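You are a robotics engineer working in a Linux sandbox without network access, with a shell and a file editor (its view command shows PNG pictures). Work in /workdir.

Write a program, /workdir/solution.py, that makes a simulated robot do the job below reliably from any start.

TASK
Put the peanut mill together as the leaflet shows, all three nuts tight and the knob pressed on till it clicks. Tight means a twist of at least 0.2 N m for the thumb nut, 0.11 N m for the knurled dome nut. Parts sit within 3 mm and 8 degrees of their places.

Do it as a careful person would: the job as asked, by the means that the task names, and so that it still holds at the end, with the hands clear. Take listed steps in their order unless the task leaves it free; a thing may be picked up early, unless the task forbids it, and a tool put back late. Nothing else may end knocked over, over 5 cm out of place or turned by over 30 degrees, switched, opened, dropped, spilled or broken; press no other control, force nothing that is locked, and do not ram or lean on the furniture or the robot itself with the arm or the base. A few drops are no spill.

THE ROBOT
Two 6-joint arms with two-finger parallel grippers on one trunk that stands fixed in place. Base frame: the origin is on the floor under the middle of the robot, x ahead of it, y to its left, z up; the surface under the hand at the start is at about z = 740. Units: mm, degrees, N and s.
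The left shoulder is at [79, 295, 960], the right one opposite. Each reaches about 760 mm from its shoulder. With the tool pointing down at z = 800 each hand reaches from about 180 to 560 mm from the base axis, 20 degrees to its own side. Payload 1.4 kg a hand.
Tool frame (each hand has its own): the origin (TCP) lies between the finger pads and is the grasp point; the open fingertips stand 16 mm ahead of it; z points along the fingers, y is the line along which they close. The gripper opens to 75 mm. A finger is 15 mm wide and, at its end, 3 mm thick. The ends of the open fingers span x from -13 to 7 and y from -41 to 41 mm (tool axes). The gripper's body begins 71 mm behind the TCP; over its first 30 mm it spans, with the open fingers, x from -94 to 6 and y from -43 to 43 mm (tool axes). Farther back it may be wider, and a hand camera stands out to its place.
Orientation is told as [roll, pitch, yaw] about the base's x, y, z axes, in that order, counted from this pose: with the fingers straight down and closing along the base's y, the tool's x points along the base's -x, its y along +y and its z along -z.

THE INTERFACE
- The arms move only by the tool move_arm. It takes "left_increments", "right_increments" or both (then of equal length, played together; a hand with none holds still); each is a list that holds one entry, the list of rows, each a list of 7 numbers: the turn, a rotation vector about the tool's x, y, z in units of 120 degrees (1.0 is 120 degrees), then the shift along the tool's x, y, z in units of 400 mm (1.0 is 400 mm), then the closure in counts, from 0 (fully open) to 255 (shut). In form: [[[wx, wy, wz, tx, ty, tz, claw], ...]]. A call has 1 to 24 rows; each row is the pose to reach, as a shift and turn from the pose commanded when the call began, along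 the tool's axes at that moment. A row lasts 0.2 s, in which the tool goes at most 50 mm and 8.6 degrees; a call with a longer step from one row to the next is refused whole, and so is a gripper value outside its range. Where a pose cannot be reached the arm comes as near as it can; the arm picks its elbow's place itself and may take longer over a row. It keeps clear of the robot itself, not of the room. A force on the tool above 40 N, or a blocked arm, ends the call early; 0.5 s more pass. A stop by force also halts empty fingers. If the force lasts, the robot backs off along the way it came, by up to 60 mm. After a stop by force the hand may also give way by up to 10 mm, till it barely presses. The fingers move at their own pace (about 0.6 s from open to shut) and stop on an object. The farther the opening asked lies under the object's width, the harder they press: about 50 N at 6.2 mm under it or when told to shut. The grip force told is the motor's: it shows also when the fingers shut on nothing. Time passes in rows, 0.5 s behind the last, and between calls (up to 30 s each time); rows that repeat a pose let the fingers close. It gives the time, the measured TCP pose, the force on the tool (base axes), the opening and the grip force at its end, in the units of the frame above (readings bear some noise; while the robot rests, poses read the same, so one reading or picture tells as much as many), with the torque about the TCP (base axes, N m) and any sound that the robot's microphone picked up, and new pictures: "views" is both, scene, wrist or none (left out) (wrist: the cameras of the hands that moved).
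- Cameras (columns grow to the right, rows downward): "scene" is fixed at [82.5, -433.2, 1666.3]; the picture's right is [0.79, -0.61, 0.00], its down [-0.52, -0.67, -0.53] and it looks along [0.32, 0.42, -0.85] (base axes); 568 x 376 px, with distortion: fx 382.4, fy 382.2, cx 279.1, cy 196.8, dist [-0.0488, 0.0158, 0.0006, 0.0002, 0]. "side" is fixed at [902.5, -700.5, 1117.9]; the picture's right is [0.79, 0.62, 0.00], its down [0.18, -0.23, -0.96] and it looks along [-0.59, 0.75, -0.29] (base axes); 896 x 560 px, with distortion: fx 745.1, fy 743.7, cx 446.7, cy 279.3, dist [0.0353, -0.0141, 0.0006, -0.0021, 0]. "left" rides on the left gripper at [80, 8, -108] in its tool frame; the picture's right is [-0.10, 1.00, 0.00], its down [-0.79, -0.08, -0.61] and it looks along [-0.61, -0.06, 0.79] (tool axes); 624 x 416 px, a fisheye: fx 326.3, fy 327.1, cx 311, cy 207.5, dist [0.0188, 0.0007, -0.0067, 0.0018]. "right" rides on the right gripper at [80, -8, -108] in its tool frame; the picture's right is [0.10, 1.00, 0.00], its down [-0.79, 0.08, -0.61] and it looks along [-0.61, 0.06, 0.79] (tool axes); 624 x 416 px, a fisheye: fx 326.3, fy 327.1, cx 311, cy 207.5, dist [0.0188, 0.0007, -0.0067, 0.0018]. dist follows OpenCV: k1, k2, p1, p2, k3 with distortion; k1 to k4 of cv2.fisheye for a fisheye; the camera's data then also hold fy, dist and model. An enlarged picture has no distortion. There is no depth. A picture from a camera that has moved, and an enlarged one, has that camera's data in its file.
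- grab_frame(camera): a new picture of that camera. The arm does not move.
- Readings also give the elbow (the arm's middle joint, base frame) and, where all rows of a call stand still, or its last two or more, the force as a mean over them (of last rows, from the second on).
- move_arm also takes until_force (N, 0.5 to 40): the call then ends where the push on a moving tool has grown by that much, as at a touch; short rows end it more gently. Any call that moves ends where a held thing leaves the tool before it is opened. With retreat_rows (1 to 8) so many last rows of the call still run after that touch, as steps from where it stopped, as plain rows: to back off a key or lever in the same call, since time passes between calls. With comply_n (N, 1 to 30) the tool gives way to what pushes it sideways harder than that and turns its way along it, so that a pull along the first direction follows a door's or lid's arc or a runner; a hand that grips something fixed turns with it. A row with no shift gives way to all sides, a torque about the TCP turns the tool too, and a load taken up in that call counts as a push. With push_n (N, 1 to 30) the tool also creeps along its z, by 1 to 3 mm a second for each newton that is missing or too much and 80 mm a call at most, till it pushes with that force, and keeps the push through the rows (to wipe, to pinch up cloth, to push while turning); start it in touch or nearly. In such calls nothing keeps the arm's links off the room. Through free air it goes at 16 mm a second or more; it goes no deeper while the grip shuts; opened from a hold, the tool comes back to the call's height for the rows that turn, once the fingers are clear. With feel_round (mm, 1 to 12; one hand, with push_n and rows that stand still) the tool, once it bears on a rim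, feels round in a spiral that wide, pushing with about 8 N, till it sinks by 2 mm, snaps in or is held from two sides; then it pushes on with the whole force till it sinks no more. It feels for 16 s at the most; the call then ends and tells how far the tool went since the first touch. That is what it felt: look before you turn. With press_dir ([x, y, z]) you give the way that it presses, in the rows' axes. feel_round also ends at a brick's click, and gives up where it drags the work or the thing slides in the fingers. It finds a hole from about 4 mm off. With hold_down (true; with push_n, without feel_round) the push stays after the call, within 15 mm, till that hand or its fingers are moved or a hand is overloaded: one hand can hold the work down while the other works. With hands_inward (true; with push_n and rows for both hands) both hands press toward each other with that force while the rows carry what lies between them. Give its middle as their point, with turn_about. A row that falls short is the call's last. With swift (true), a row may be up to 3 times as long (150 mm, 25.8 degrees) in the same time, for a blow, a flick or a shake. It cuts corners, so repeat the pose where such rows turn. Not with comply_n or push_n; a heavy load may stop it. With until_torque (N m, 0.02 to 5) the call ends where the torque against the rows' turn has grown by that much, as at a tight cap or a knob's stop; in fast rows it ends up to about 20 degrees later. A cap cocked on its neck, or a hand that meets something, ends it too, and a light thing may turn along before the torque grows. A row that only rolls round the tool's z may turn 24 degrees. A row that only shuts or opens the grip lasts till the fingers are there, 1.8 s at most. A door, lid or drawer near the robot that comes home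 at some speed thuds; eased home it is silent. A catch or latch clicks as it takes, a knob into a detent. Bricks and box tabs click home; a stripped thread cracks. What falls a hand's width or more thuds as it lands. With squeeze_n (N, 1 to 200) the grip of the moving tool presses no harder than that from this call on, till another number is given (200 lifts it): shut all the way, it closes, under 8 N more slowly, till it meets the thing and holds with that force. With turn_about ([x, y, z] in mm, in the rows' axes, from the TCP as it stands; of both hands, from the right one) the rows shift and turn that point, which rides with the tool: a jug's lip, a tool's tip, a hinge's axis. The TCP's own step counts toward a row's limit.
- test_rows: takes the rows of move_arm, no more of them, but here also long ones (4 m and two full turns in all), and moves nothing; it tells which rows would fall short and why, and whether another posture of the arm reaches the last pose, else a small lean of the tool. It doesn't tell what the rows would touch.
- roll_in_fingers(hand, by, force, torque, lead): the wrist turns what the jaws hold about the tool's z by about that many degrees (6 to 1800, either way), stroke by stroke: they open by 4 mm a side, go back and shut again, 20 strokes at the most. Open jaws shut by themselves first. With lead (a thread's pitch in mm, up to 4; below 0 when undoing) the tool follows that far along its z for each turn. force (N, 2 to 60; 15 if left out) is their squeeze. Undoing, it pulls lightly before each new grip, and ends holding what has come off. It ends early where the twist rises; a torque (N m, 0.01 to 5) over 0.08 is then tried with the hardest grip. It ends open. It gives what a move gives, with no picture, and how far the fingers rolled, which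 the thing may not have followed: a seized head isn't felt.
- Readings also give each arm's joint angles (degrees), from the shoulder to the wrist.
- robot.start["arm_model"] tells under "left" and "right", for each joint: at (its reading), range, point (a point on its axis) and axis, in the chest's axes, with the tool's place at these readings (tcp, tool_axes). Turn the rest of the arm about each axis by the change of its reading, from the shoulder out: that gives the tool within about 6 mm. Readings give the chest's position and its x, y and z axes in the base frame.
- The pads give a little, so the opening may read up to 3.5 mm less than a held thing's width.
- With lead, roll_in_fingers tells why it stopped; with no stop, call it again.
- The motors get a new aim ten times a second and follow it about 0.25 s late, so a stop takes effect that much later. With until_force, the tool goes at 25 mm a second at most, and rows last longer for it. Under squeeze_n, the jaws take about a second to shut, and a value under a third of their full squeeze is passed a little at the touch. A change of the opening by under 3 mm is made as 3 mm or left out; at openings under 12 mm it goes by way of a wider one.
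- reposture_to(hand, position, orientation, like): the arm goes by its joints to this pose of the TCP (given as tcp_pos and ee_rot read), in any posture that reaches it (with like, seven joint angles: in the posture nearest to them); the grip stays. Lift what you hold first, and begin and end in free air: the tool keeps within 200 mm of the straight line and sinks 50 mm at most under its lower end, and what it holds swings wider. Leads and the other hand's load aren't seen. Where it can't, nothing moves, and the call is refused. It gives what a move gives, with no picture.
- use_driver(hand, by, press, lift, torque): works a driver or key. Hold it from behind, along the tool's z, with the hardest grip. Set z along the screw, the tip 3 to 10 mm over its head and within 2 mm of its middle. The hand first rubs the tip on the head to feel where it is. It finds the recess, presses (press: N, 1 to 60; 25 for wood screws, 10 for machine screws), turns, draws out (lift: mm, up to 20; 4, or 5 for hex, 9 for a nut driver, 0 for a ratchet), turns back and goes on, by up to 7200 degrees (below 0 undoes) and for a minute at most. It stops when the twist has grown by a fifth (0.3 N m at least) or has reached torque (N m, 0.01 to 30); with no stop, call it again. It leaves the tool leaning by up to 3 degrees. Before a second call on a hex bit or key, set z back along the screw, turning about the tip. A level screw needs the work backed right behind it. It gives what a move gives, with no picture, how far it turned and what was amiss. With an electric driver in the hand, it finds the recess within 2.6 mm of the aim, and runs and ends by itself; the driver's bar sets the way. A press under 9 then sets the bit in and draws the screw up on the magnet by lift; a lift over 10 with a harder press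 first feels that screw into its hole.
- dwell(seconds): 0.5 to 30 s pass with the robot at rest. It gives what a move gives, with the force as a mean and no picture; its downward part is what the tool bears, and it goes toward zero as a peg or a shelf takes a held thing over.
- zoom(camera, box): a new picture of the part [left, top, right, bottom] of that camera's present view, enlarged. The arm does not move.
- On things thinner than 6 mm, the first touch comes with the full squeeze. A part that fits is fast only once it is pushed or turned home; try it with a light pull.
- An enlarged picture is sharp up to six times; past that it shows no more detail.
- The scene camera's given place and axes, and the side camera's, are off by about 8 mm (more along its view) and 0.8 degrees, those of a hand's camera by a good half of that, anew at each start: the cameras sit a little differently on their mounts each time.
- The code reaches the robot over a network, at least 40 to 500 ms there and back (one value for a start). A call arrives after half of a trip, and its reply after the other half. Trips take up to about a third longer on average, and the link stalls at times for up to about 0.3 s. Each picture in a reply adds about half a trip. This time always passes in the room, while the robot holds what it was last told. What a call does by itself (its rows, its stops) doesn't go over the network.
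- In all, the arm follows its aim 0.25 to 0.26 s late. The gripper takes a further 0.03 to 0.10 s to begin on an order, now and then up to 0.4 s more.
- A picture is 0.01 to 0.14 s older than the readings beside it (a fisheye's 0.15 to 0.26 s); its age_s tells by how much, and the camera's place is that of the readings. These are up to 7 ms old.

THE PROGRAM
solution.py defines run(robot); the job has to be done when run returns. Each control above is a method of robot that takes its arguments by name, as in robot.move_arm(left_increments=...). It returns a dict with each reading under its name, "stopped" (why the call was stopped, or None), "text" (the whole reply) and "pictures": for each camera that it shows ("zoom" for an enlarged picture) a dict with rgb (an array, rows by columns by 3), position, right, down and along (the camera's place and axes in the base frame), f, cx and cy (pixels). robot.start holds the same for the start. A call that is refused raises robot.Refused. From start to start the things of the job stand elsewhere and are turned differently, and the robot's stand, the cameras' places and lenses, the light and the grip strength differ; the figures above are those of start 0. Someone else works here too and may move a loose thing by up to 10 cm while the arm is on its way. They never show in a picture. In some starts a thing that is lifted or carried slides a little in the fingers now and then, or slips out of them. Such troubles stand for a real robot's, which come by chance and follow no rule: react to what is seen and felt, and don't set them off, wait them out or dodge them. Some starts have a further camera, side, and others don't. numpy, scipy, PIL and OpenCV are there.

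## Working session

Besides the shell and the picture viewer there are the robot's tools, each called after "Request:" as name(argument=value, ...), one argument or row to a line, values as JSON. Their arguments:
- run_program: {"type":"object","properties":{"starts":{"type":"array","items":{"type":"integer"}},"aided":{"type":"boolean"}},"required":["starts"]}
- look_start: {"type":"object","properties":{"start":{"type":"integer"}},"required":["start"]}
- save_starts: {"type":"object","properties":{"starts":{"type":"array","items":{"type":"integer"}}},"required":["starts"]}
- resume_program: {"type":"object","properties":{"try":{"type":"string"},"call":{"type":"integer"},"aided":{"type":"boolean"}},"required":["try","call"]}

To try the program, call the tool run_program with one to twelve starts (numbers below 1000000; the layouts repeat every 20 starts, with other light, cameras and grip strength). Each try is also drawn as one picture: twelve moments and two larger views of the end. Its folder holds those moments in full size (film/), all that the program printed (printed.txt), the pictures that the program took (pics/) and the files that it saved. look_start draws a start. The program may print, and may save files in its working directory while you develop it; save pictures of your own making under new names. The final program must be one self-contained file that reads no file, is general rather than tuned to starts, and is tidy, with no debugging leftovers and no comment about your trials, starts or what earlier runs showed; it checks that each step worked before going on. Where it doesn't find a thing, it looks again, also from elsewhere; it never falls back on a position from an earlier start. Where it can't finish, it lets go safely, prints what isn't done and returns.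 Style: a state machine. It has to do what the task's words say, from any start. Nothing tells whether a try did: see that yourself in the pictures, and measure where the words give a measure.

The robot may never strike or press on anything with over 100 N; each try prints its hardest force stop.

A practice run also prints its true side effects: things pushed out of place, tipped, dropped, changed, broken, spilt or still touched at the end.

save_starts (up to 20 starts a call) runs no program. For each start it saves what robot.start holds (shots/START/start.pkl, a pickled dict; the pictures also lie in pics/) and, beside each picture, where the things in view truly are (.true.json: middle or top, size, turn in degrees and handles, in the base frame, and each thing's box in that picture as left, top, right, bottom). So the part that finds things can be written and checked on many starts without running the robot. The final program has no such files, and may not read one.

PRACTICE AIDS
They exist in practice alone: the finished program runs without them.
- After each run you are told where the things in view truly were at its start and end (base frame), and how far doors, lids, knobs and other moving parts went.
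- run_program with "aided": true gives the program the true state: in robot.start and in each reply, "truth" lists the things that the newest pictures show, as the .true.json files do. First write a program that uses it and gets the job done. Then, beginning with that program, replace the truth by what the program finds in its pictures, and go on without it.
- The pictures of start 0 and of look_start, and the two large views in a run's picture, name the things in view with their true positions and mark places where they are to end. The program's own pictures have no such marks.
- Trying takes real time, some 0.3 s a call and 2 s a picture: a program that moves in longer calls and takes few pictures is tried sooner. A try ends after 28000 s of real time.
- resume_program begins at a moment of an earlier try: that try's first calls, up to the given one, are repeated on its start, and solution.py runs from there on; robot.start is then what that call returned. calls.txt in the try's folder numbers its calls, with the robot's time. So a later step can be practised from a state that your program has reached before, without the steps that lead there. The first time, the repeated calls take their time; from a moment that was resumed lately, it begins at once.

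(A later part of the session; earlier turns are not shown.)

```bash
cd /workdir/dev; grep -n ': "' src/*.py | grep -v '^src/.*print' | grep -E '^\S+:\s+\w+: "' | head; cat src/e_arm.py src/f_scene.py
```

```text
src/h_plan.py:18:    socket: "Seat" = None  # a second fit that begins farther down
# ----------------------------------------------------------------------------
# The arms: kinematics, the errors of their readings, and plain motions.
# ----------------------------------------------------------------------------

DOWN = np.diag([-1.0, 1.0, -1.0])
UPPER, FORE, FORE_BEND, WRIST = 264.0, np.hypot(245, 60), np.arctan2(60, 245), 74.0
HAND = np.array([44.0, 0.0, 166.3])
JOINTS_LOW = np.array([-100, -45, 24, -84, -82, -114]) * DEG
JOINTS_HIGH = np.array([100, 110, 160, 84, 82, 114]) * DEG
# What is known beforehand of an arm's errors: lean (2) and shift (3) of its foot, joint offsets (6), sag (3).
ERROR_MEAN = np.r_[np.array([0.2, -0.7]) * DEG, 0, 0, 1, np.array([0, 0.4, 0, 0, 0, 0, 0.3, 0.3, 0.8]) * DEG]
ERROR_SIGMA = np.r_[np.array([0.15, 0.25]) * DEG, 12, 4, 5, np.array([0.7, 0.6, 0.7, 3, 3, 3, 0.3, 0.5, 0.5]) * DEG]
STIFFNESS = np.array([80.0, 80, 80, 12, 12, 12])  # of the joints, N m per radian
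GIVE = 98.0  # how far an aim may lie beyond the tool
FULL_OPENING = 75.0


class Trouble(Exception):
    """Something did not go as planned."""


def tool_axes(yaw, tilt):
    """The tool, leaning forward by `tilt` about the line along which the fingers close."""
    return rz(yaw) @ ry(-tilt) @ DOWN


def camera_pose(picture):
    R = Rotation.from_matrix(np.array([picture["right"], picture["down"], picture["along"]]).T)
    return pose(R.as_matrix(), picture["position"])


def eased(count):
    """Fractions of a way that start and end gently, at most 1 / count apart."""
    steps = np.r_[0.3, 0.7, np.ones(max(int(np.ceil(count - 1.8)), 0)), 0.6, 0.2] if count > 1 else np.ones(1)
    return np.cumsum(steps) / steps.sum()


class Arm:
    """One arm. `read` and `command` are poses as the motors count them; all others are true poses."""

    def __init__(self, robot, name):
        self.robot, self.name, self.side = robot, name, 1 if name == "left" else -1
        self.shoulder = np.array([60.0, 300.0 * self.side, 960.0])
        self.prior = ERROR_MEAN * np.r_[self.side, np.ones(len(ERROR_MEAN) - 1)]
        self.errors, self.bias = self.prior.copy(), np.eye(4)
        self.clicked = self.swaying = False
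        self.note(robot.start)
        self.command, self.claw, self.trim = self.read.copy(), 0.0, np.zeros(6)
        self.lens = robot.start["pictures"][name]
        self.told_mount = inv(self.read) @ camera_pose(self.lens)
        self.mount = self.told_mount.copy()
        self.hold = self.held = self.grip = None

    def note(self, reply):
        turn = Rotation.from_euler("xyz", reply[self.name + "_ee_rot"], degrees=True)
        self.read = pose(turn.as_matrix() @ DOWN, reply[self.name + "_tcp_pos"])
        self.opening, self.squeeze = reply[self.name + "_opening"], reply[self.name + "_grasp_force"]
        self.clicked |= "snap" in reply["text"] or "click" in reply["text"]
        self.reply = reply

    def links(self, q):
        """The elbow's place, and the poses of the wrist and the tool."""
        A = rz(q[0])
        elbow = self.shoulder + 20 * A[:, 0] + A @ ry(q[1])[:, 2] * UPPER
        wrist = pose(A @ ry(q[1] + q[2] + q[3]), elbow + A @ ry(q[1] + q[2] - FORE_BEND)[:, 2] * FORE)
        R = wrist[:3, :3] @ rx(q[4]) @ rz(q[5])
        return elbow, wrist, pose(R, apply(wrist, WRIST * UP) + R @ HAND)

    def solve(self, T):
        """Joint angles for a pose; beyond reach, the elbow comes out straight."""
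        w = T[:3, 3] - T[:3, :3] @ HAND - self.shoulder
        M = rz(-heading(w)) @ T[:3, :3]
        pitch = np.arctan2(M[0, 2], M[2, 2]) % (2 * np.pi)
        r, z = norm(w[:2]) - 20 - WRIST * np.sin(pitch), w[2] - WRIST * np.cos(pitch)
        bend = np.arccos(np.clip((r * r + z * z - UPPER ** 2 - FORE ** 2) / (2 * UPPER * FORE), -1, 1))
        lean = np.arctan2(r, z) - np.arctan2(FORE * np.sin(bend), UPPER + FORE * np.cos(bend))
        return np.array([heading(w), lean, bend + FORE_BEND, pitch - lean - bend - FORE_BEND,
                         -np.arcsin(np.clip(M[1, 2], -1, 1)), np.arctan2(M[1, 0], M[1, 1])])

    def foot(self, errors):
        return self.bias @ shifted(about(self.shoulder, rx(errors[0]) @ ry(errors[1])), errors[2:5])

    def joint_errors(self, q, errors):
        upper, fore, hand = np.sin([q[1], q[1] + q[2] - FORE_BEND, q[1] + q[2] + q[3]])
        return errors[5:11] + np.r_[0, errors[11:] * [upper + 0.6 * fore, fore, hand], 0, 0]

    def pose_at(self, q, errors=None):
        errors = self.errors if errors is None else errors
        return self.foot(errors) @ self.links(q + self.joint_errors(q, errors))[2]

    def joints_for(self, T):
        q = self.solve(inv(self.foot(self.errors)) @ T)
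        return q - self.joint_errors(q - self.joint_errors(q, self.errors), self.errors)

    def slack(self, T):
        """How far the joints stay from their limits at a pose; below zero it is out of reach."""
        q = self.joints_for(T)
        return min((q - JOINTS_LOW).min(), (JOINTS_HIGH - q).min())

    @property
    def q(self):
        return self.solve(self.read)

    @property
    def T(self):
        return self.pose_at(self.q)

    @property
    def gripping(self):
        """Whether the shut fingers bear on something that is as wide as it should be."""
        return self.hold.narrowest - 5 < self.opening < self.hold.width + 3 and (self.hold.inside or self.squeeze > 0.5)

    def seen_at(self, T):
        """Takes note of where a picture shows the tool to be."""
        self.bias = rigid(T @ inv(self.T) @ self.bias)

    def aim(self, q, force=0.0):
        """The command with which the soft joints bear the load, and exert a force, while they stand at q."""
        if (force := force + UP * (WEIGHTS.get(self.held.kind, 0.0) if self.held else 0.0)).any():
            levers = np.array([self.links(q + nudge)[2][:3, 3] for nudge in 1e-3 * np.eye(6)]) - self.links(q)[2][:3, 3]
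            q = q + levers @ force / STIFFNESS
        T, (turn, shift) = self.links(q)[2], self.trim.reshape(2, 3) @ rz(q[0]).T
        return pose(rot(turn) @ T[:3, :3], T[:3, 3] + shift)

    def bearing(self, goal, force=0.0):
        return self.aim(self.joints_for(goal), force)

    def strength(self, goal):
        """The hardest downward force before the arm counts as blocked."""
        return 20 * GIVE / gap(self.bearing(goal, -20 * UP), self.links(self.joints_for(goal))[2])[0]

    def rows(self, aims):
        steps = [inv(self.command) @ T for T in aims]
        rows = [np.r_[rotvec(D[:3, :3]) / (120 * DEG), D[:3, 3] / 400, self.claw].tolist() for D in steps]
        return {self.name + "_increments": [rows]}

    def reaches(self, aims):
        return "fall short" not in self.robot.test_rows(**self.rows(aims[::len(aims) // 24 + 1]))["text"]

    def play(self, aims, **options):
        """Sends a row for each aim. Returns whether a torque that was asked for ended it."""
        for batch in (aims[first:first + 24] for first in range(0, len(aims), 24)):
            self.note(self.robot.move_arm(**self.rows(batch), **options))
            self.command, self.swaying = batch[-1], False
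            if stop := self.reply["stopped"] or ("out of reach" if "out of reach" in self.reply["text"] else None):
                self.reset(told="is now the measured" in stop)
                if "until_torque" in options and "torque" in stop:
                    return True
                raise Trouble(f"the {self.name} arm stopped: {stop}")
        return False

    def reset(self, told=False):
        """Makes the measured pose the commanded one, unless the robot has told that it did so itself."""
        if not told:
            position, orientation, joints = (self.reply[f"{self.name}_{key}"] for key in ("tcp_pos", "ee_rot", "joint angles"))
            self.robot.reposture_to(hand=self.name, position=position, orientation=orientation, like=joints)
        self.command, self.trim = self.read.copy(), np.zeros(6)

    def follow(self, poses, **options):
        return self.play([self.bearing(T) for T in poses], **options)

    def glide(self, end, step):
        distance, angle = gap(self.command, end)
        self.play([blend(self.command, end, t) for t in eased(max(distance / step, angle / (6 * DEG)))] + [end])

    def line(self, goal, step=20.0):
        """Goes straight to a pose, by at most `step` mm a row."""
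        self.glide(self.bearing(goal), step)

    def relax(self):
        """Stops pushing and pulling."""
        self.trim = np.zeros(6)
        self.glide(self.read, 8.0)

    def aims_along(self, route):
        """The aims that lead by the joints through the postures of a route, more slowly with a load."""
        aims, here, step = [], self.solve(self.command), 28 if self.held else 42
        for there in (self.solve(self.aim(q)) for q in route):
            probes = [self.links(q)[2] for q in np.linspace(here, there, 13)]
            distance, angle = np.max([gap(A, B) for A, B in zip(probes, probes[1:])], axis=0)
            count = max(12 * distance / step, 12 * angle / (8 * DEG), np.abs(there - here).max() / (8 * DEG))
            aims += [self.links(here + (there - here) * t)[2] for t in eased(count)]
            here = there
        return aims

    def sweep(self, route):
        self.play(self.aims_along(route))
        self.swaying = True

    def miss(self, goal):
        """The turn and shift that are still missing to a pose."""
        T = self.T
        return np.r_[rotvec(goal[:3, :3] @ T[:3, :3].T), goal[:3, 3] - T[:3, 3]]

    def make_up(self, miss, height=True):
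        """Aims beyond the goal by what friction and weight hold the tool back. Tiny misses are mere chance."""
        limit = np.r_[[4 * DEG] * 3, 10, 8, 14] if self.held else np.r_[[1.5 * DEG] * 3, 6, 6, 8]
        local = (miss.reshape(2, 3) @ rz(self.q[0])).ravel()
        local[np.abs(local) < [0.25 * DEG, 0.25 * DEG, 0.15 * DEG, 0.25, 0.25, 0.25]] = 0
        self.trim = np.clip(self.trim + local * [0.7, 0.7, 0.7, 0.75, 0.75, 0.75 * height], -limit, limit)

    def settle(self, goal, across=0.6, height=1.3, angle=0.7 * DEG, step=20.0, tries=6):
        """Goes straight to a pose and corrects till the readings show the tool there."""
        for _ in range(tries):
            self.line(goal, step)
            miss = self.miss(goal)
            if norm(miss[3:5]) < across and abs(miss[5]) < height and norm(miss[:3]) < angle:
                return
            self.make_up(miss, abs(miss[5]) > 0.6 * height)

    def jaws(self, opening, squeeze=200):
        self.claw = 255 * (1 - min(opening, FULL_OPENING) / FULL_OPENING)
        self.play([self.command] * 2, squeeze_n=squeeze)
# ----------------------------------------------------------------------------
# What is known of the room, and ways through it.
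# ----------------------------------------------------------------------------

TABLE = 740.0
WORKPLACE = np.array([520.0, -25.0, TABLE])
CHEST = Shape([Slab(-100, 125, 720, 1, 700, 905)] + [Slab(0, 115, 110, 1, 900, 1010, y) for y in (-300, 300)], pitch=30)
# Spaces that the arms keep out of: high by the wall, behind the boards, and low over the table till it is charted.
OVERHEAD = Shape([Slab(-800, 800, 400, 1, 1170, 1500, 835)], pitch=60)
BEHIND = Shape([Slab(235, 600, 1600, 1, TABLE, TABLE + 300)], pitch=60)
UNCHARTED = Shape([Slab(200, 900, 1400, 1, TABLE, TABLE + 125)], pitch=60)


class Thing:
    """`T` is None while it is held or missing. `lift` is how far a fitted part is over its seat."""

    def __init__(self, name):
        self.name, self.kind = name, name if name in SHAPES else name.split()[-1]
        self.shape, self.T, self.lift = SHAPES[self.kind], None, 0.0
        self.brought = self.fitted = self.done = name == "stand"

    @property
    def middle(self):
        return apply(self.T, self.shape.middle)


def resting(shape, R, point, height=TABLE + 9):
    """The pose in which a shape rests at a height, with its middle over a point."""
    return pose(R, [*(point - R @ shape.middle)[:2], height - (shape.rim @ R[2]).min()])


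def carried(T, balls):
    return np.c_[apply(T, balls[:, :3]), balls[:, 3]]


def arm_balls(arm, T):
    """Balls that cover the forearm and the wrist when the tool is at a pose."""
    elbow, wrist, _ = arm.links(arm.solve(T))
    centres = np.vstack([np.linspace(elbow, wrist[:3, 3], 5), apply(wrist, [(0, 0, WRIST), (-60, 0, WRIST)])])
    return np.c_[centres, np.full(len(centres), 44.0)]


def room(balls, bodies, enough=40.0):
    """The smallest gap between balls and (shape, pose) pairs or the table, up to `enough`."""
    least = min(enough, (balls[:, 2] - balls[:, 3]).min() - TABLE)
    for shape, T in bodies:
        local = apply(inv(T), balls[:, :3])
        near = np.maximum(shape.low - local, local - shape.high).max(1) - balls[:, 3] < least + 4
        if near.any():
            least = min(least, (shape.distance(local[near]) - balls[near, 3]).min())
    return least


class Balls:
    """Balls as an obstacle."""

    def __init__(self, balls):
        self.balls = balls
        self.low, self.high = (balls[:, :3] - balls[:, 3:]).min(0), (balls[:, :3] + balls[:, 3:]).max(0)

    def distance(self, P):
        return (cdist(P, self.balls[:, :3]) - self.balls[:, 3]).min(1)


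def arm_body(arm, T, opening=FULL_OPENING):
    """An arm as an obstacle for the other one."""
    hand = gripper_balls(round(opening))
    hand = np.vstack([hand[:-13:9], hand[-13:]]) + [0, 0, 0, 12]
    return Balls(np.vstack([carried(T, hand), arm_balls(arm, T) + [0, 0, 0, 12]])), np.eye(4)


class Scene:
    def __init__(self, robot):
        self.robot = robot
        self.arms = [Arm(robot, "left"), Arm(robot, "right")]
        self.things = {name: Thing(name) for name in ("stand", "left board", "right board", *SEATS)}
        self.stand, *self.boards = list(self.things.values())[:3]
        self.furniture = [(CHEST, np.eye(4)), (OVERHEAD, pose(p=[500, -125, 0])), (UNCHARTED, np.eye(4))]

    def charted(self):
        self.furniture[1:] = [(shape, pose(p=self.between_boards * [1, 1, 0])) for shape in (OVERHEAD, BEHIND)]

    def other(self, arm):
        return self.arms[arm is self.arms[0]]

    @property
    def between_boards(self):
        return np.mean([board.T[:3, 3] for board in self.boards], axis=0)

    @property
    def clicked(self):
        return any(arm.clicked for arm in self.arms)

    @property
    def mill(self):
        return [thing for thing in self.things.values() if thing.fitted]

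    def bodies(self, *left_out):
        return [(t.shape, t.T) for t in self.things.values() if t.T is not None and t not in left_out]

    def obstacles(self, arm, *left_out):
        other = self.other(arm)
        load = [(other.held.shape, other.T @ other.grip)] if other.held and other.held not in left_out else []
        return self.bodies(*left_out) + self.furniture + [arm_body(other, other.T, other.opening)] + load

    def clearance(self, arm, T, obstacles, opening=None, loaded=True):
        """The gap round an arm, with what it holds, at a pose."""
        balls = [carried(T, gripper_balls(round(opening or arm.opening))), arm_balls(arm, T)]
        if arm.held and loaded:
            balls.append(carried(T @ arm.grip, arm.held.shape.balls))
        return room(np.vstack(balls), obstacles)

    def raised(self, arm, T, height):
        """A posture over a pose, drawn back as far as the arm's reach demands."""
        if height <= T[2, 3]:
            return arm.joints_for(T)
        T = shifted(T, UP * (height - T[2, 3]))
        back = -unit((T[:3, 3] - arm.shoulder) * [1, 1, 0])
        return next((arm.joints_for(shifted(T, back * d)) for d in (0, 15, -15, 30, -30, 60, -60, 100, 150)
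                     if arm.slack(shifted(T, back * d)) > 0), None)

    def passable(self, arm, route, obstacles, ends, margin):
        """Whether a route keeps the margin, which may shrink toward the gaps that its two ends have."""
        for here, there in zip(route, route[1:]):
            distance, angle = gap(arm.pose_at(here), arm.pose_at(there))
            count = int(max(distance / 16, angle / (6 * DEG))) + 1
            for k in sorted(range(1, count + 1), key=lambda k: k * 0.618 % 1):
                T = arm.pose_at(here + (there - here) * k / count)
                needed = min([margin] + [least - 1.5 + min(margin / 75, 0.12) * gap(T, end)[0] for end, least in ends])
                if self.clearance(arm, T, obstacles) < needed:
                    return False
        return True

    def route(self, arm, goal):
        obstacles = self.obstacles(arm)
        ends = [(T, self.clearance(arm, T, obstacles)) for T in (arm.T, goal)]
        lowest = min(arm.T[2, 3], goal[2, 3])
        detours = [[], [arm.joints_for(rest_pose(arm))]]
        for margin, detour, height in product((20, 9, 3), detours, [0, *np.arange(lowest + 40, 1090, 40)]):
            vias = [self.raised(arm, T, height) for T in (arm.T, goal)]
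            if any(q is None for q in vias):
                continue
            route = [arm.q, vias[0], *detour, vias[1], arm.joints_for(goal)]
            route = [q for q, after in zip(route, route[1:]) if norm(q - after) > 0.01] + route[-1:]
            if self.passable(arm, route, obstacles, ends, margin):
                return route[1:] or route
        return None

    def travel(self, arm, goal):
        arm.bias = np.eye(4)
        if not arm.held:
            arm.trim = np.zeros(6)
        if gap(arm.T, goal)[0] < 6 and gap(arm.T, goal)[1] < 2 * DEG:
            return
        route, other = self.route(arm, goal), self.other(arm)
        barred = not route or arm.held and not arm.reaches(arm.aims_along(route))
        if barred and not other.hold and (aside := self.route(other, rest_pose(other))):
            other.sweep(aside)
            route = self.route(arm, goal)
        if not route:
            raise Trouble(f"no free way for the {arm.name} arm")
        arm.sweep(route)

    def come_to_rest(self, arm):
        """Waits after a long move, which takes longer to die down with a straight elbow."""
        if arm.swaying:
            self.robot.dwell(seconds=1.5 if arm.q[2] < 55 * DEG else 0.5)
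            arm.swaying = False

    def park(self):
        for arm in sorted(self.arms, key=lambda arm: -arm.T[2, 3]):
            self.travel(arm, rest_pose(arm))


def rest_pose(arm):
    return pose(tool_axes(0, 20 * DEG), [340, 370 * arm.side, 980])
```

```bash
cd /workdir/dev; cat src/j_work.py
```

```text
# ----------------------------------------------------------------------------
# Handling the parts.
# ----------------------------------------------------------------------------


def held_shape(arm):
    return Squashed(arm.held.shape, min((arm.opening + arm.squeeze / 20) / arm.hold.width, 1)) if arm.held.kind == "seal" else arm.held.shape


class Gauge:
    """One look at the mill that updates its parts' poses and the arms' own."""

    def __init__(self, scene, arms, centre, radius, reach=3.0):
        self.scene, self.arms, self.arm, self.mill = scene, arms, arms[0], scene.mill
        self.views = [snap(scene, arm, centre, radius) for arm in arms]
        self.fit(reach)

    def find_held(self):
        """Measures how the first arm holds its part, which may have slid or swung between the pads. Returns the agreement."""
        arm, shape, others = self.arm, held_shape(self.arm), self.scene.bodies()
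        starts = arm.T @ arm.grip, slid(self.views, shape, arm.T @ arm.grip, 8, others)
        score, T = best_first(refined(self.views, shape, start, (1.5 * shape.pitch, 1), others) for start in starts)[0]
        for doubtful, reach, size in (0.95, 6, min(shape.radius / 4, 6)), (0.8, 20, shape.radius / 2.5):
            if score < doubtful:
                score, T = hunt(self.views, shape, T, reach, size, others, hinge=arm.T[:3, 1])
        arm.grip = inv(arm.T) @ T
        self.fit(1.8, arm.held)
        return self.agreement[arm.held]

    def fit(self, reach, held=None):
        for arm, view in zip(self.arms, self.views):
            view.frame.__init__(arm.T, *PLAY, home=inv(arm.bias) @ arm.T)
        stand = Frame(self.scene.stand.T, np.array([0, 0, 0.1]) * DEG * reach, np.array([0.3, 0.3, 0]) * reach)
        frames = {self.scene.stand: stand}
        for thing in self.mill[1:]:
            parent = frames[self.scene.things["crank"]] if thing.kind == "knob" else stand
            turn, shift = (2 if thing.kind == "crank" else 0.4) * DEG, [0.4, 0.4, 0.8 if thing.lift else 0.3]
            frames[thing] = Frame(thing.T, turn, shift, parent, home=design_pose(self.scene, thing))
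        placed = [(thing.shape, frame) for thing, frame in frames.items()]
        others = self.scene.bodies(*self.mill)
        if self.arm.held and not held:
            others.append((held_shape(self.arm), self.arm.T @ self.arm.grip))
        if held:
            frames[held] = Frame(self.arm.T @ self.arm.grip, 2 * DEG, 1.5, self.views[0].frame, apply(self.arm.T, 10 * UP))
            placed.append((held_shape(self.arm), frames[held]))
        matches = fit(self.views, placed, [r for r in (9, 6, 3, 1.8, 1) if r <= reach], others)
        self.agreement = {thing: agreement(matches, frame) for thing, frame in frames.items()}
        for arm, view in zip(self.arms, self.views):
            arm.seen_at(view.frame.T)
            view.frame.__init__(arm.T)
        for thing in self.mill:
            thing.T = frames[thing].T
        if held:
            self.arm.grip = inv(self.arm.T) @ frames[held].T


def close_look(scene, arm, thing):
    """Measures a loose part from near by."""
    view = snap(scene, arm, thing.middle, thing.shape.radius + 14)
    others = scene.bodies(thing)
    start = search([view], thing.shape, [thing.T], (9, 9, 0), 0.6 * thing.shape.pitch, others)[0][1]
    flat = abs(thing.T[2, 2]) > 0.9999
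    frame = Frame(start, np.array([0.4, 0.4, 3] if flat else [2, 2, 2]) * DEG, [5, 5, 0.4 if flat else 1], pivot=thing.middle)
    if agreement(fit([view], [(thing.shape, frame)], (3, 1.8, 1), others)) < 0.7:
        thing.T = None
        raise Trouble(f"the {thing.name} is not where it was")
    thing.T = frame.T
    arm.seen_at(view.frame.T)


def grip_on(arm, hold, name, squeeze=None):
    """Shuts the fingers, and checks that they have met something as wide as they should."""
    arm.hold = hold
    arm.jaws(hold.shut, squeeze or hold.squeeze)
    if not arm.gripping:
        raise Trouble(f"the fingers did not close on the {name}")


def on_mill(scene, thing, T):
    """Whether a part at pose T is already on its way down to its seat."""
    offset = (T - seat_pose(scene, thing))[:3, 3]
    return thing.brought and norm(offset[:2]) < 10 and offset[2] < SEATS[thing.name].hover


def threaded_on(scene, arm):
    """Whether the held part could not fall off the mill any more."""
    thing, T = arm.held, arm.T @ arm.grip
    lift = (T - seat_pose(scene, thing))[2, 3]
    return on_mill(scene, thing, T) and lift < (30 if thing.kind == "seal" else SEATS[thing.name].entry - 4)


def pick(scene, thing, grasp):
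    arm, hold = grasp.arm, grasp.hold
    scene.travel(scene.other(arm), rest_pose(scene.other(arm)))
    arm.jaws(grasp.opening if hold.inside else max(grasp.opening, 45))
    scene.travel(arm, backed(thing.T @ grasp.tool, 45, hold))
    close_look(scene, arm, thing)
    if arm.opening > grasp.opening + 3:
        arm.jaws(grasp.opening)
    goal = thing.T @ grasp.tool
    arm.settle(backed(goal, 22, hold), 1.2, 2.0, 1.5 * DEG, tries=3)
    arm.hold, place, thing.T = hold, thing.T, None
    arm.settle(goal, 0.8, 1.0, 1.5 * DEG, step=8, tries=4)
    grip_on(arm, hold, thing.name)
    arm.held, arm.grip = thing, inv(arm.T) @ place
    arm.grip[1, 3] -= apply(arm.grip, hold.point)[1]
    if thing.kind == "seal":
        arm.grip = arm.grip @ pose(rz(heading(arm.grip[1]) - np.pi / 2))
    if not on_mill(scene, thing, place):
        arm.line(shifted(goal, 32 * UP), 7)
        arm.make_up(arm.miss(shifted(goal, 32 * UP)))


def hover(scene, grasp):
    """Carries the held part to over its seat, and brings the other camera to watch from the side."""
    arm, thing, seat = grasp.arm, grasp.arm.held, SEATS[grasp.arm.held.name]
    if not on_mill(scene, thing, arm.T @ arm.grip):
        locate_stand(scene, scene.other(arm))
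        scene.travel(arm, seat_pose(scene, thing, seat.hover + 6, grasp.spin) @ grasp.tool)
    thing.brought, mouth = True, seat_pose(scene, thing, seat.entry)[:3, 3]
    look_from(scene, scene.other(arm), mouth, arm.side * 55 * DEG)
    Gauge(scene, [arm, scene.other(arm)], mouth, 115, reach=9)


class Insertion:
    """Brings the held part down onto its seat.

    The joints' friction makes the tool lag whenever it turns back, so it only ever moves down while it feels its way.
    """

    def __init__(self, scene, grasp):
        self.scene, self.arm, self.thing = scene, grasp.arm, grasp.arm.held
        self.seat, self.rest = SEATS[self.thing.name], grasp.rest
        self.aim, self.tool = self.lift, self.arm.T
        self.orient(level=True)

    @property
    def lift(self):
        return (self.arm.T @ self.arm.grip - seat_pose(self.scene, self.thing))[2, 3]

    def goal(self, lift, turn=0.0):
        R = rz(turn) @ self.tool[:3, :3]
        return pose(R, seat_pose(self.scene, self.thing, lift)[:3, 3] - R @ self.arm.grip[:3, 3])

    def orient(self, level):
        """Chooses the tool's attitude that levels the part, and that lines it up with the stand."""
        if level:
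            self.tool = upright(self.tool @ self.arm.grip) @ inv(self.arm.grip)
        if self.seat.keyed:
            turn = heading(self.scene.stand.T[:, 0]) - heading(self.tool @ self.arm.grip[:, 0])
            self.tool = pose(rz(wrap(turn, np.pi))) @ self.tool

    def look(self, level=False):
        arm = self.arm
        if not arm.gripping:
            raise Trouble(f"the {self.thing.name} has slipped out")
        radius = np.clip(self.thing.shape.radius + 25, 45, 105)
        if Gauge(self.scene, [arm, self.scene.other(arm)], (arm.T @ arm.grip)[:3, 3], radius).find_held() < 0.6:
            raise Trouble(f"the {self.thing.name} does not show in the fingers")
        self.orient(level)

    def step(self, way, steer=True):
        """Aims lower. Returns how far the part is off its line."""
        self.aim -= way
        self.arm.line(self.goal(self.aim), 4)
        miss = self.arm.miss(self.goal(self.aim))
        if steer:
            self.arm.make_up(miss, height=False)
        aside = (self.arm.T @ self.arm.grip - seat_pose(self.scene, self.thing, self.aim))[:2, 3]
        return norm(aside) + abs(miss[2]) * POST_X * self.seat.keyed

    def approach(self, free):
        """Brings the part in line, just over the lift `free` at which it may first touch."""
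        self.aim = free + 9
        self.arm.settle(self.goal(self.aim), 2, 2.5, 2 * DEG, step=10, tries=3)
        self.look(level=True)
        for _ in range(8):
            off = self.step(np.clip(self.lift - free - 3.5, 0, 3))
            if off < 1.2 and self.lift < free + 5:
                break
        self.look()
        for _ in range(5):
            if self.step(np.clip(self.lift - free - 2, 0, 1.5)) < 0.7:
                break

    def lower(self, free):
        """Goes down till the part is at rest or held back."""
        stalls, lag = 0, self.lift - self.aim
        while (lift := self.lift) > self.rest + 0.7:
            way = 2.5 if lift > free - 4 else np.clip(lift - self.rest, 2.5, 8)
            self.step(way, steer=lift > free + 3)
            if lift - self.lift > 0.75 * way:
                stalls, lag = 0, self.lift - self.aim
            elif lift - self.lift < 0.35 * way and ((stalls := stalls + 1) > 4 or self.lift < free + 1.5):
                self.aim = max(self.aim, self.lift - lag - 1)
                return

    def feel(self):
        """Leans lightly on what holds the part back, and rubs round. Returns whether the part sank."""
        lift, t = self.lift, np.linspace(0, 1, 23)
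        on_hexagon = self.thing.kind == "crank" and lift < self.seat.entry - 5
        for force, radius, swing in (0.3, 2.0, 0), (0.6, 3.0, 34), (0.9, 2.0, -34), (1.2, 4.0, 34), (1.6, 2.5, -34):
            shifts = radius * np.minimum(8 * t, 1.1 * np.sqrt(1 - t))[:, None] * [rz(6.5 * np.pi * k + force * 7)[:, 0] for k in t]
            turns = swing * np.sin(np.pi * t) if on_hexagon else 0.9 * self.seat.keyed * np.sin(4 * np.pi * t)
            poses = [shifted(self.goal(self.aim, turn * DEG), shift) for turn, shift in zip(turns, shifts)]
            self.arm.play([self.arm.bearing(T, -force * UP) for T in poses + poses[-1:]])
            if self.lift < lift - 1.5:
                self.aim -= lift - self.lift
                return True
            self.arm.make_up(self.arm.miss(self.goal(self.aim)), height=False)
        return False

    def point_toward(self, side):
        """Turns the seated part toward the left (1) or the right (-1), as far as the arm can with ease."""
        missing, turns = wrap(heading(side * self.scene.stand.T[:, 0]) - heading(self.tool @ self.arm.grip[:, 0])), [0.0]
        obstacles = self.scene.obstacles(self.arm, *self.scene.mill)
        for turn in missing * eased(abs(missing) / (6 * DEG)):
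            if comfort(self.arm, self.goal(0, turn), backed(self.goal(0, turn), 50)) < 0.35:
                break
            if self.scene.clearance(self.arm, self.goal(0, turn), obstacles) < 25:
                break
            turns.append(turn)
        self.arm.follow([self.goal(-1, turn) for turn in turns])

    def run(self):
        free = min(self.seat.entry, self.lift - 2)
        if self.lift > self.seat.hover - 8:
            self.arm.settle(self.goal(self.seat.hover + 2), 2, 2.5, 2 * DEG, tries=3)
            if self.seat.clear:
                self.look(level=True)
                self.arm.settle(self.goal(self.seat.hover - 4), 1.5, 4, 2 * DEG, tries=3)
        for _ in range(4):
            self.approach(free)
            self.lower(free)
            while self.lift > self.rest + 2 and self.feel():
                self.lower(self.lift + 2)
            if self.lift <= self.rest + 2:
                return
            free = min(self.seat.entry, self.lift)
        raise Trouble(f"the {self.thing.name} does not go onto its seat")


def release(arm, spare=14):
    """Lets go, and draws the hand back."""
    hold = arm.hold
    arm.relax()
    if arm.held:
        arm.held.T = arm.T @ arm.grip
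    arm.held = arm.grip = None
    arm.jaws(hold.opening(spare) if hold.inside else max(hold.opening(spare), arm.opening + 6))
    arm.hold = None
    arm.line(backed(arm.T, 50, hold), 12)


def set_down(scene, arm, place):
    """Brings the held part to a pose on the table. It may topple there, so it is measured anew."""
    thing, goal = arm.held, place @ inv(arm.grip)
    if on_mill(scene, thing, arm.T @ arm.grip):
        arm.line(shifted(arm.T, UP * (seat_pose(scene, thing, SEATS[thing.name].hover + 8) - arm.T @ arm.grip)[2, 3]), 4)
    scene.travel(arm, shifted(goal, 35 * UP))
    arm.settle(shifted(goal, 10 * UP), 2, 2, 2 * DEG, step=8, tries=2)
    arm.settle(goal, 2, 1, 2 * DEG, step=4, tries=2)
    release(arm, 8)
    point, thing.T, thing.brought = thing.middle, None, False
    inspect(scene, arm, thing, point)


def seated(scene, arms, thing, lift, fall):
    """Measures a part that should be `lift` over its seat, but may be higher by up to `fall`. Returns whether it is fitted."""
    seat, yaw = SEATS[thing.name], heading(scene.stand.T[:, 0] if thing.T is None else upright(thing.T)[:, 0])
    thing.T, thing.fitted = pose(rz(yaw), seat_pose(scene, thing, lift)[:3, 3]), False
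    views = Gauge(scene, arms, thing.middle + UP * fall / 2, thing.shape.radius + fall / 2 + 25).views
    base = scene.things[seat.base].T @ pose(p=[seat.x, 0, seat.z])
    wanted = base @ pose(rz(yaw - heading(base[:, 0])), lift * UP)
    score, T = hunt(views, thing.shape, wanted, (4, 4, fall + 8), 5, scene.bodies(thing))
    *aside, over = (inv(base) @ T)[:3, 3]
    straight = norm(aside) < (2.2 if thing.kind == "cup" else 4) and angle_between(T[:3, 2], base[:3, 2]) < 7 * DEG
    thing.fitted = score > 0.6 and straight and -3.5 < over < seat.loose + (4.2 if seat.loose else 2.2)
    thing.T, thing.lift = T if score > 0.6 else None, min(over + 0.5, seat.loose) if over > 2 else 0.0
    return thing.fitted


def seen_seated(scene, thing, lift, attempt=0):
    """Like `seated`, with both cameras brought to the sides of the mill."""
    turn, zenith = VIEWPOINTS[attempt % len(VIEWPOINTS)]
    for arm in scene.arms:
        look_from(scene, arm, seat_pose(scene, thing, 10)[:3, 3], -arm.side * (45 + turn) * DEG, (zenith + 12) * DEG, 290)
    Gauge(scene, scene.arms, apply(scene.stand.T, 80 * UP), 125, reach=6)
    return seated(scene, scene.arms, thing, lift, SEATS[thing.name].entry - lift)


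def drag_post(scene, arm, post, pivot, goal):
    """Slides the stand by one post, in an arc about the other."""
    hold, obstacles = HOLDS["post"], scene.obstacles(arm)
    swing, reach = wrap(heading(goal - pivot) - heading(post - pivot)), norm(goal - pivot) / norm(post - pivot)
    shifts = [pivot + rz(swing * t) @ (post - pivot) * (1 + (reach - 1) * t) - post for t in eased(norm(goal - post) / 8)]
    options = []
    for yaw, tilt in product(range(-90, 91, 15), (35, 45, 55)):
        T = shifted(hold.tool(yaw * DEG, tilt * DEG), post)
        ease = comfort(arm, T, backed(T, 60), shifted(T, shifts[-1]))
        if ease > 0 and min(scene.clearance(arm, backed(T, d), obstacles, 42) for d in (0, 20, 40, 60)) > 6:
            options.append((4 * ease - abs(arm.joints_for(T)[5]) - tilt / 50, T))
    if not options:
        return False
    T = max(options, key=lambda option: option[0])[1]
    arm.jaws(42)
    scene.travel(arm, backed(T, 60))
    arm.settle(T, 2, 4, 2 * DEG)
    grip_on(arm, hold, "stand's post")
    pulls = 5 * unit(np.diff([np.zeros(3), *shifts], axis=0)) + 1.5 * UP
    arm.glide(arm.bearing(T, pulls[0]), 8)
    arm.play([arm.bearing(shifted(T, shift), pull) for shift, pull in zip(shifts, pulls)])
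    for force in (8, 11, 14):
        miss = arm.miss(shifted(T, shifts[-1]))[3:] * [1, 1, 0]
        if miss @ unit(pulls[-1]) > 9:
            arm.glide(arm.bearing(shifted(T, shifts[-1]), force * (unit(miss) + 0.3 * UP)), 6)
    way = (arm.T - T)[:3, 3] * [1, 1, 0]
    scene.stand.T = shifted(about(post, rz(heading(post + way - pivot) - heading(post - pivot))), way) @ scene.stand.T
    release(arm, 26)
    return True


def stand_goal(scene):
    """A place for the stand, crosswise between the boards, that both arms reach well and that is clear of the parts."""
    x, y, _ = scene.between_boards
    best = np.array([max(x - 110, 410), np.clip(-20, y - 40, y + 40), TABLE])
    points = np.vstack([apply(T, shape.rim) for shape, T in scene.bodies(scene.stand)])
    goals = [pose(rz(np.pi / 2), best + shift) for shift in shift_grid((30, 60, 0), 10) + [30, 0, 0]]
    plate = scene.stand.shape.bodies[0]
    return max(goals, key=lambda T: min(plate.flat_distance(apply(inv(T), points)).min(), 40) - gap(T, pose(p=best))[0] / 2)


def position_stand(scene):
    """Slides the empty stand to where both hands can work on it."""
    stand, ends = scene.stand, [[POST_X, 0, 0], [-POST_X, 0, 0]]
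    goals = apply(stand_goal(scene), ends)
    for move in range(8):
        stand.T = stand.T if stand.T[1, 0] > 0 else stand.T @ pose(rz(np.pi))
        posts = apply(stand.T, ends)
        misses = norm(goals - posts, axis=1)
        if misses.max() < 24 + move ** 2 / 2:
            return
        scene.park()
        order = np.argsort(posts[:, 0] if misses.min() > 25 and not move else -misses)
        for k, crossed, share in product(order, (0, 1), (1, 0.5)):
            arm = scene.arms[k ^ crossed]
            if drag_post(scene, arm, posts[k], posts[1 - k], posts[k] + share * (goals[k] - posts[k])):
                locate_stand(scene, arm, moved=True)
                break
    raise Trouble("the stand cannot be brought within reach")
```

```bash
cd /workdir/dev; cat src/k_fasten.py src/l_job.py
```

```text
# ----------------------------------------------------------------------------
# Screwing and pressing.
# ----------------------------------------------------------------------------


class Screwing:
    """Runs a thumb nut down its thread, stroke by stroke: the hand swings round the nut's axis."""

    PITCH = 1.25
    TORQUE = 0.36  # N m, safely over the 0.2 that count as tight

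    def __init__(self, scene, arm, thing, beside=()):
        self.scene, self.arm, self.thing, self.hold = scene, arm, thing, HOLDS[thing.kind]
        self.opening, obstacles = self.hold.opening(14), [*scene.obstacles(arm, thing), *beside]
        self.score, self.tilt, self.first, self.last = max(self.arcs(obstacles), default=(0, 0, 0, 0))
        self.yaw = (self.first + self.last) / 2

    def tool(self, yaw, tilt=None, sink=0.0):
        return shifted(self.hold.tool(yaw, tilt or self.tilt), self.thing.T[:3, 3] - UP * sink)

    def arcs(self, obstacles):
        """The strokes that the arm has room for: (score, tilt, first yaw, last yaw)."""
        yaws = heading(self.thing.T[:3, 3] - self.arm.shoulder) + np.arange(70, -71, -10) * DEG
        for tilt in np.array([14, 20, 26, 32, 40]) * DEG:
            poses = [self.tool(yaw, tilt, self.thing.lift) for yaw in yaws]
            ease = [comfort(self.arm, T) * (self.scene.clearance(self.arm, T, obstacles, self.opening) > 0.5) for T in poses]
            for a, b in combinations(range(len(yaws)), 2):
                if b - a > 5 and min(ease[a:b + 1]) > 0:
                    yield (b - a) * min(ease[a:b + 1]) ** 2 * (1 - tilt), tilt, yaws[a], yaws[b]

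    def look(self):
        Gauge(self.scene, [self.arm], self.thing.middle, 60)

    def swing(self, yaw, step, force=0.0, **options):
        yaws = self.yaw + (yaw - self.yaw) * eased(abs(yaw - self.yaw) / step)
        stopped = self.arm.play([self.arm.bearing(self.tool(a), -force * UP) for a in yaws], **options)
        self.yaw = yaw + wrap(heading(self.arm.T[:, 1]) - np.pi / 2 - yaw) if stopped else yaw
        return stopped

    def regrip(self, squeeze, look):
        self.arm.jaws(self.opening)
        self.swing(self.first, 16 * DEG, swift=True)
        if look:
            self.look()
        if norm(self.arm.miss(self.tool(self.first))[3:]) > 2:
            self.arm.settle(self.tool(self.first), 1.5, 1.5, 3 * DEG, tries=3)
        grip_on(self.arm, self.hold, self.thing.name, squeeze)

    def spin(self, stroke):
        """One quick stroke with a light grip. Returns whether the nut seemed to hold back."""
        self.regrip(14, look=stroke % 6 == 5)
        stopped = self.swing(self.last, 7.5 * DEG, 1.0 if stroke < 3 else 0.3, until_torque=0.12)
        way = min(self.PITCH * (self.first - self.yaw) / (2 * np.pi), self.thing.lift)
        self.thing.lift, self.thing.T = self.thing.lift - way, shifted(self.thing.T, -way * UP)
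        return stopped

    def wrench(self):
        """One slow stroke with the hardest grip. Returns whether it reached the torque."""
        self.regrip(200, look=False)
        return self.swing(self.first - 36 * DEG, 1.7 * DEG, until_torque=self.TORQUE)

    def tighten(self):
        return self.wrench() and self.wrench()

    def run(self):
        if not self.score:
            raise Trouble(f"there is no room to turn the {self.thing.name}")
        self.arm.jaws(self.opening)
        self.scene.travel(self.arm, backed(self.tool(self.yaw), 45))
        self.look()
        self.arm.settle(self.tool(self.yaw), 1.0, 1.5, 2 * DEG, step=10, tries=3)
        turns = self.thing.lift / self.PITCH + 4
        for stroke in range(int(turns * 2 * np.pi / (self.first - self.last))):
            if (self.spin(stroke) or self.thing.lift == 0) and self.tighten():
                return release(self.arm)
        raise Trouble(f"the {self.thing.name} does not get tight")


class DomeScrewing(Screwing):
    """The crank's small hexagon slips at about 0.1 N m, so the hand also leans on the nut to brake the shaft."""

    PITCH = 1.0
    TORQUE = 0.14  # N m, over the 0.11 that count as tight
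    LIMIT = 0.24

    def pressure(self):
        """The hardest push whose aims, which lie far beyond the tool, the robot still takes."""
        poses = [self.tool(self.first - turn * DEG) for turn in range(0, 61, 10)]
        for force in np.arange(min(24, *map(self.arm.strength, poses)), 11.9, -2):
            if self.arm.reaches([self.arm.bearing(T, -(force + 0.5) * UP) for T in poses]):
                return force
        raise Trouble("the hand has no room to lean on the dome")

    def wrench(self, torque=TORQUE):
        self.regrip(200, look=False)
        force = self.pressure()
        self.arm.glide(self.arm.bearing(self.tool(self.yaw), -force * UP), 6)
        reached = self.swing(self.first - 60 * DEG, 2.8 * DEG, force, until_torque=torque)
        if not reached:
            self.arm.line(self.tool(self.yaw), 8)
        return reached

    def tighten(self):
        if not self.wrench():
            return False
        for _ in range(3):
            self.wrench(self.LIMIT)
        return True


def pin_grips(scene, arm, tilts, turn=0.0):
    """The ways to hold the crank's pin, or the knob on it, through a turn: (comfort, yaw, tilt)."""
    crank, knob = scene.things["crank"], scene.things["knob"]
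    hold = HOLDS["knob" if knob.fitted else "pin"]
    swing = about(crank.T[:3, 3], rz(turn))
    before, after = scene.obstacles(arm), scene.obstacles(arm, crank, knob)
    for yaw, tilt in product(np.arange(-100, 101, 10) * DEG, np.array(tilts) * DEG):
        poses = [backed(pin_tool(scene, yaw, tilt), d) for d in (0, 20, 45)]
        ease = comfort(arm, *poses, *(swing @ poses))
        if ease > 0.1 and all(min(scene.clearance(arm, T, before, hold.opening(22)),
                                  scene.clearance(arm, swing @ T, after, hold.opening(22))) > 2 for T in poses):
            yield ease, yaw, tilt


def pin_tool(scene, yaw, tilt):
    hold = HOLDS["knob" if scene.things["knob"].fitted else "pin"]
    return shifted(hold.tool(yaw, tilt), seat_pose(scene, scene.things["knob"])[:3, 3])


def take_pin(scene, arm, yaw, tilt):
    """Takes hold of the crank's pin, or of the knob on it."""
    hold = HOLDS["knob" if scene.things["knob"].fitted else "pin"]
    arm.jaws(hold.opening(22))
    scene.travel(arm, backed(pin_tool(scene, yaw, tilt), 45))
    Gauge(scene, [arm], scene.things["crank"].middle, 70)
    arm.settle(pin_tool(scene, yaw, tilt), 1.2, 1.5, 2 * DEG, step=10, tries=4)
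    grip_on(arm, hold, "crank's handle")


def find_crank(scene):
    """Measures with both cameras which way the crank points."""
    crank, knob = scene.things["crank"], scene.things["knob"]
    hub = crank.T[:3, 3]
    for arm in scene.arms:
        look_from(scene, arm, hub, -arm.side * 40 * DEG, 60 * DEG, 300)
    gauge = Gauge(scene, scene.arms, hub, 100)
    poses = [seat_pose(scene, crank, 0.4, yaw * DEG) @ pose(ry(DROOP)) for yaw in range(0, 360, 3)]
    crank.T = search(gauge.views, crank.shape, poses, 1.5, 1.6, scene.bodies(crank, knob))[0][1]
    if knob.fitted:
        knob.T = design_pose(scene, knob)
    gauge.fit(3)
    if gauge.agreement[crank] < 0.65:
        raise Trouble("the crank does not show on the shaft")


def crank_turn(scene, side):
    """The turn that is missing till the crank points along the stand, to the left (1) or the right (-1)."""
    return wrap(heading(side * scene.stand.T[:, 0]) - heading(scene.things["crank"].T[:, 0]))


def turn_crank(scene, side, tolerance):
    for _ in range(6):
        find_crank(scene)
        missing = crank_turn(scene, side)
        if abs(missing) < tolerance:
            return
        scene.park()
        options = [(4 * share + 2 * ease, missing * share, arm, yaw, tilt) for share, arm in product((1, 0.6, 0.3), scene.arms)
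                   for ease, yaw, tilt in pin_grips(scene, arm, (30, 45), missing * share)]
        if not options:
            break
        _, turn, arm, yaw, tilt = max(options, key=lambda option: option[0])
        take_pin(scene, arm, yaw, tilt)
        hub, start = scene.things["crank"].T[:3, 3], pin_tool(scene, yaw, tilt)
        arm.follow([about(hub, rz(turn * t)) @ start for t in eased(abs(turn) / (4 * DEG))])
        arm.settle(about(hub, rz(turn)) @ start, 2, 4, 4 * DEG, tries=2)
        release(arm, 18)
    raise Trouble("the crank does not line up with the stand")


def crank_hand(scene):
    """The arm that is farther from the mill; the crank is to point its way."""
    return max(scene.arms, key=lambda arm: norm(arm.shoulder - scene.stand.middle))


def tighten_nut(scene, nut, attempt):
    scene.park()
    options = [(screwing.score, screwing) for arm in scene.arms if (screwing := Screwing(scene, arm, nut)).score]
    if not options:
        raise Trouble(f"there is no room to turn the {nut.name}")
    ranked(options, attempt // 2)[1].run()


def tighten_dome(scene, dome, attempt):
    """The shaft turns freely, so one hand holds the crank while the nearer one turns the nut."""
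    helper = scene.other(crank_hand(scene)) if attempt % 4 == 3 else crank_hand(scene)
    turn_crank(scene, helper.side, 25 * DEG)
    scene.park()
    inward, options = heading(-scene.things["crank"].T[:, 0]), []
    for ease, yaw, tilt in pin_grips(scene, helper, (60, 70, 80)):
        if abs(wrap(yaw - inward)) < 42 * DEG:
            body = arm_body(helper, pin_tool(scene, yaw, tilt), 16)
            options.append((DomeScrewing(scene, scene.other(helper), dome, [body]).score + min(2 * ease, 1), yaw, tilt))
    if not options:
        raise Trouble("no hand can hold the crank")
    take_pin(scene, helper, *ranked(options, attempt)[1:])
    DomeScrewing(scene, scene.other(helper), dome).run()
    scene.travel(scene.other(helper), rest_pose(scene.other(helper)))
    release(helper, 18)


def bear_down(arm):
    """Presses ever harder on what the hand holds, till it clicks."""
    start = arm.T
    for force in (*range(6, 31, 3), 30):
        here = shifted(start, UP * (arm.T - start)[2, 3])
        if force < arm.strength(here):
            arm.glide(arm.bearing(here, -force * UP), 4)
        else:
            way = (arm.bearing(here, -20 * UP) - arm.bearing(here, -12 * UP))[:3, 3]
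            arm.play([arm.command] * 8, push_n=force, press_dir=unit(way @ arm.command[:3, :3]).tolist())
        if arm.clicked or (start - arm.T)[2, 3] > 34:
            break
    arm.reset()
    arm.line(shifted(start, -3 * UP), 6)


def press_knob(scene, knob, attempt):
    """The hand presses steeply, because its wrist gives least that way."""
    if not scene.clicked:
        scene.park()
        options = [(2 * ease - 5 * tilt - abs(wrap(yaw - heading(knob.middle - arm.shoulder))), arm, yaw, tilt)
                   for arm in scene.arms for ease, yaw, tilt in pin_grips(scene, arm, range(10, 41, 5))]
        if not options:
            raise Trouble("no hand can press the knob")
        _, arm, yaw, tilt = ranked(options, 2 * attempt)
        take_pin(scene, arm, yaw, tilt)
        bear_down(arm)
        release(arm, 18)
    find_crank(scene)
    if not scene.clicked:
        raise Trouble("the knob did not click")
# ----------------------------------------------------------------------------
# The job, as a state machine.
# ----------------------------------------------------------------------------

# The parts that are laid out on each side, those that are easiest to tell first.
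SIDES = {
    "left": ("seal", "left nut", "deck", "ring", "shaft", "cup", "auger"),
    "right": ("hopper", "spacer", "lid", "knob", "right nut", "crank", "dome"),
}
FASTENINGS = {"nut": tighten_nut, "dome": tighten_dome, "knob": press_knob}
SETBACKS_PER_STEP = 8


class State(Enum):
    CHOOSE = auto()
    CALIBRATE = auto()
    FIND = auto()
    POSITION = auto()
    PICK = auto()
    SET_DOWN = auto()
    INSERT = auto()
    CHECK = auto()
    FASTEN = auto()
    ALIGN = auto()
    RECOVER = auto()
    FINISH = auto()
    DONE = auto()


class Job:
    """Each state is the method of that name, and returns the next state. Any trouble leads to RECOVER."""

    def __init__(self, robot):
        self.scene, self.troubles = Scene(robot), (Trouble, robot.Refused)
        self.parts = [self.scene.things[name] for name in SEATS]
        self.calibrated = self.positioned = self.aligned = False
        self.grasp, self.setbacks = None, Counter()

    def run(self):
        state = State.CHOOSE
        while state is not State.DONE:
            try:
                state = getattr(self, state.name.lower())()
            except self.troubles as trouble:
                print(f"{state.name}: {trouble}")
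                self.setbacks[self.step] += 1
                state = State.RECOVER if self.attempt < SETBACKS_PER_STEP else State.FINISH

    @property
    def part(self):
        """The first part in the leaflet's order that is not done."""
        return next((part for part in self.parts if not part.done), None)

    @property
    def step(self):
        return self.calibrated, self.positioned, self.part, self.part and self.part.fitted

    @property
    def attempt(self):
        return self.setbacks[self.step]

    def choose(self):
        if not self.calibrated:
            return State.CALIBRATE
        if any(arm.held for arm in self.scene.arms):
            return State.INSERT if self.grasp.stopover is None else State.SET_DOWN
        if any(part.T is None for part in self.parts):
            return State.FIND
        if not self.positioned:
            return State.POSITION
        if self.part:
            return State.FASTEN if self.part.fitted else State.PICK
        return State.FINISH if self.aligned else State.ALIGN

    def calibrate(self):
        scene, sightings = self.scene, []
        scene.stand.T = None
        for arm in scene.arms:
            arm.errors = arm.prior.copy()
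        for arm in scene.arms[::-1 if self.attempt % 2 else 1]:
            scene.park()
            look_from(scene, arm, WORKPLACE, -arm.side * (32 - 8 * self.attempt) * DEG, 45 * DEG, 400)
            calibrate_camera(scene, arm)
            sight_stand(scene, arm, sightings, self.attempt)
        self.calibrated = True
        return State.CHOOSE

    def find(self):
        """Looks for missing parts: on the mill if they have been there, then on their side, then on the other."""
        scene, part = self.scene, self.part
        if part.T is None and part.brought:
            seen_seated(scene, part, SEATS[part.name].loose, self.attempt)
        rounds = [(arm, arm) for arm in scene.arms] + [(arm, scene.other(arm)) for arm in scene.arms if self.attempt > 1]
        for arm, side in rounds:
            missing = [scene.things[name] for name in SIDES[side.name] if scene.things[name].T is None]
            if missing:
                find_things(scene, arm, missing, self.attempt)
        if missing := [part.name for part in self.parts if part.T is None]:
            raise Trouble("not found: " + ", ".join(missing))
        scene.charted()
        return State.CHOOSE

    def position(self):
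        position_stand(self.scene)
        self.positioned = True
        return State.CHOOSE

    def pick(self):
        self.grasp = plan_grasp(self.scene, self.part, self.attempt)
        pick(self.scene, self.part, self.grasp)
        for arm in self.scene.arms:
            arm.clicked &= self.part.brought
        return State.CHOOSE

    def set_down(self):
        set_down(self.scene, self.grasp.arm, self.grasp.stopover)
        return State.CHOOSE

    def insert(self):
        hover(self.scene, self.grasp)
        insertion = Insertion(self.scene, self.grasp)
        insertion.run()
        if self.part.kind == "crank":
            insertion.point_toward(crank_hand(self.scene).side)
        release(self.grasp.arm, 12)
        return State.CHECK

    def check(self):
        scene, part, arm, loose = self.scene, self.part, self.grasp.arm, SEATS[self.part.name].loose
        fall = max((part.T - seat_pose(scene, part, loose))[2, 3], 0)
        if not (seated(scene, [arm, scene.other(arm)], part, loose, fall) or seen_seated(scene, part, loose)):
            raise Trouble(f"the {part.name} does not sit in its place")
        return State.FASTEN

    def fasten(self):
        part = self.part
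        if part.kind in FASTENINGS:
            FASTENINGS[part.kind](self.scene, part, self.attempt)
            if not any(seen_seated(self.scene, part, 0.0, look) and not part.lift for look in range(2)):
                raise Trouble(f"the {part.name} has not gone all the way down")
        part.done = True
        return State.CHOOSE

    def align(self):
        turn_crank(self.scene, np.sign(self.scene.things["crank"].T[1, 0]), 4 * DEG)
        self.aligned = True
        return State.CHOOSE

    def recover(self):
        """Frees the hands, but for a part that is still well held, and checks that the stand has not moved."""
        scene = self.scene
        for arm in scene.arms:
            if arm.held:
                arm.line(arm.T)
                if not arm.gripping:
                    arm.held = arm.grip = None
            if arm.hold and not arm.held:
                release(arm)
        if holder := next((arm for arm in scene.arms if arm.held), None):
            return State.CHOOSE if self.attempt % 3 else self.start_over(holder)
        if self.calibrated:
            scene.park()
            locate_stand(scene, scene.arms[self.attempt % 2])
        if scene.things["crank"].fitted:
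            find_crank(scene)
        return State.CHOOSE

    def start_over(self, arm):
        """Lets a part that is already threaded on slide down by itself, and puts any other back on the table."""
        if threaded_on(self.scene, arm):
            release(arm, 12)
            return State.CHECK
        self.grasp.stopover = resting_place(self.scene, arm.held, self.grasp)
        return State.SET_DOWN

    def finish(self):
        """Clears the hands, and tells what is not done."""
        scene = self.scene
        for arm in sorted(scene.arms, key=lambda arm: bool(arm.hold)):
            try:
                if arm.held and not on_mill(scene, arm.held, arm.T @ arm.grip):
                    set_down(scene, arm, resting_place(scene, arm.held, self.grasp))
                if arm.hold:
                    release(arm)
                scene.travel(arm, rest_pose(arm))
            except self.troubles as trouble:
                print(f"The {arm.name} hand is not clear: {trouble}")
        left = [part.name for part in self.parts if not part.done] + ["lining up the crank"] * (not self.aligned)
        print("Not done: " + ", ".join(left) if left else "The mill is assembled.")
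        return State.DONE


def run(robot):
    cv2.setNumThreads(1)
    Job(robot).run()
```

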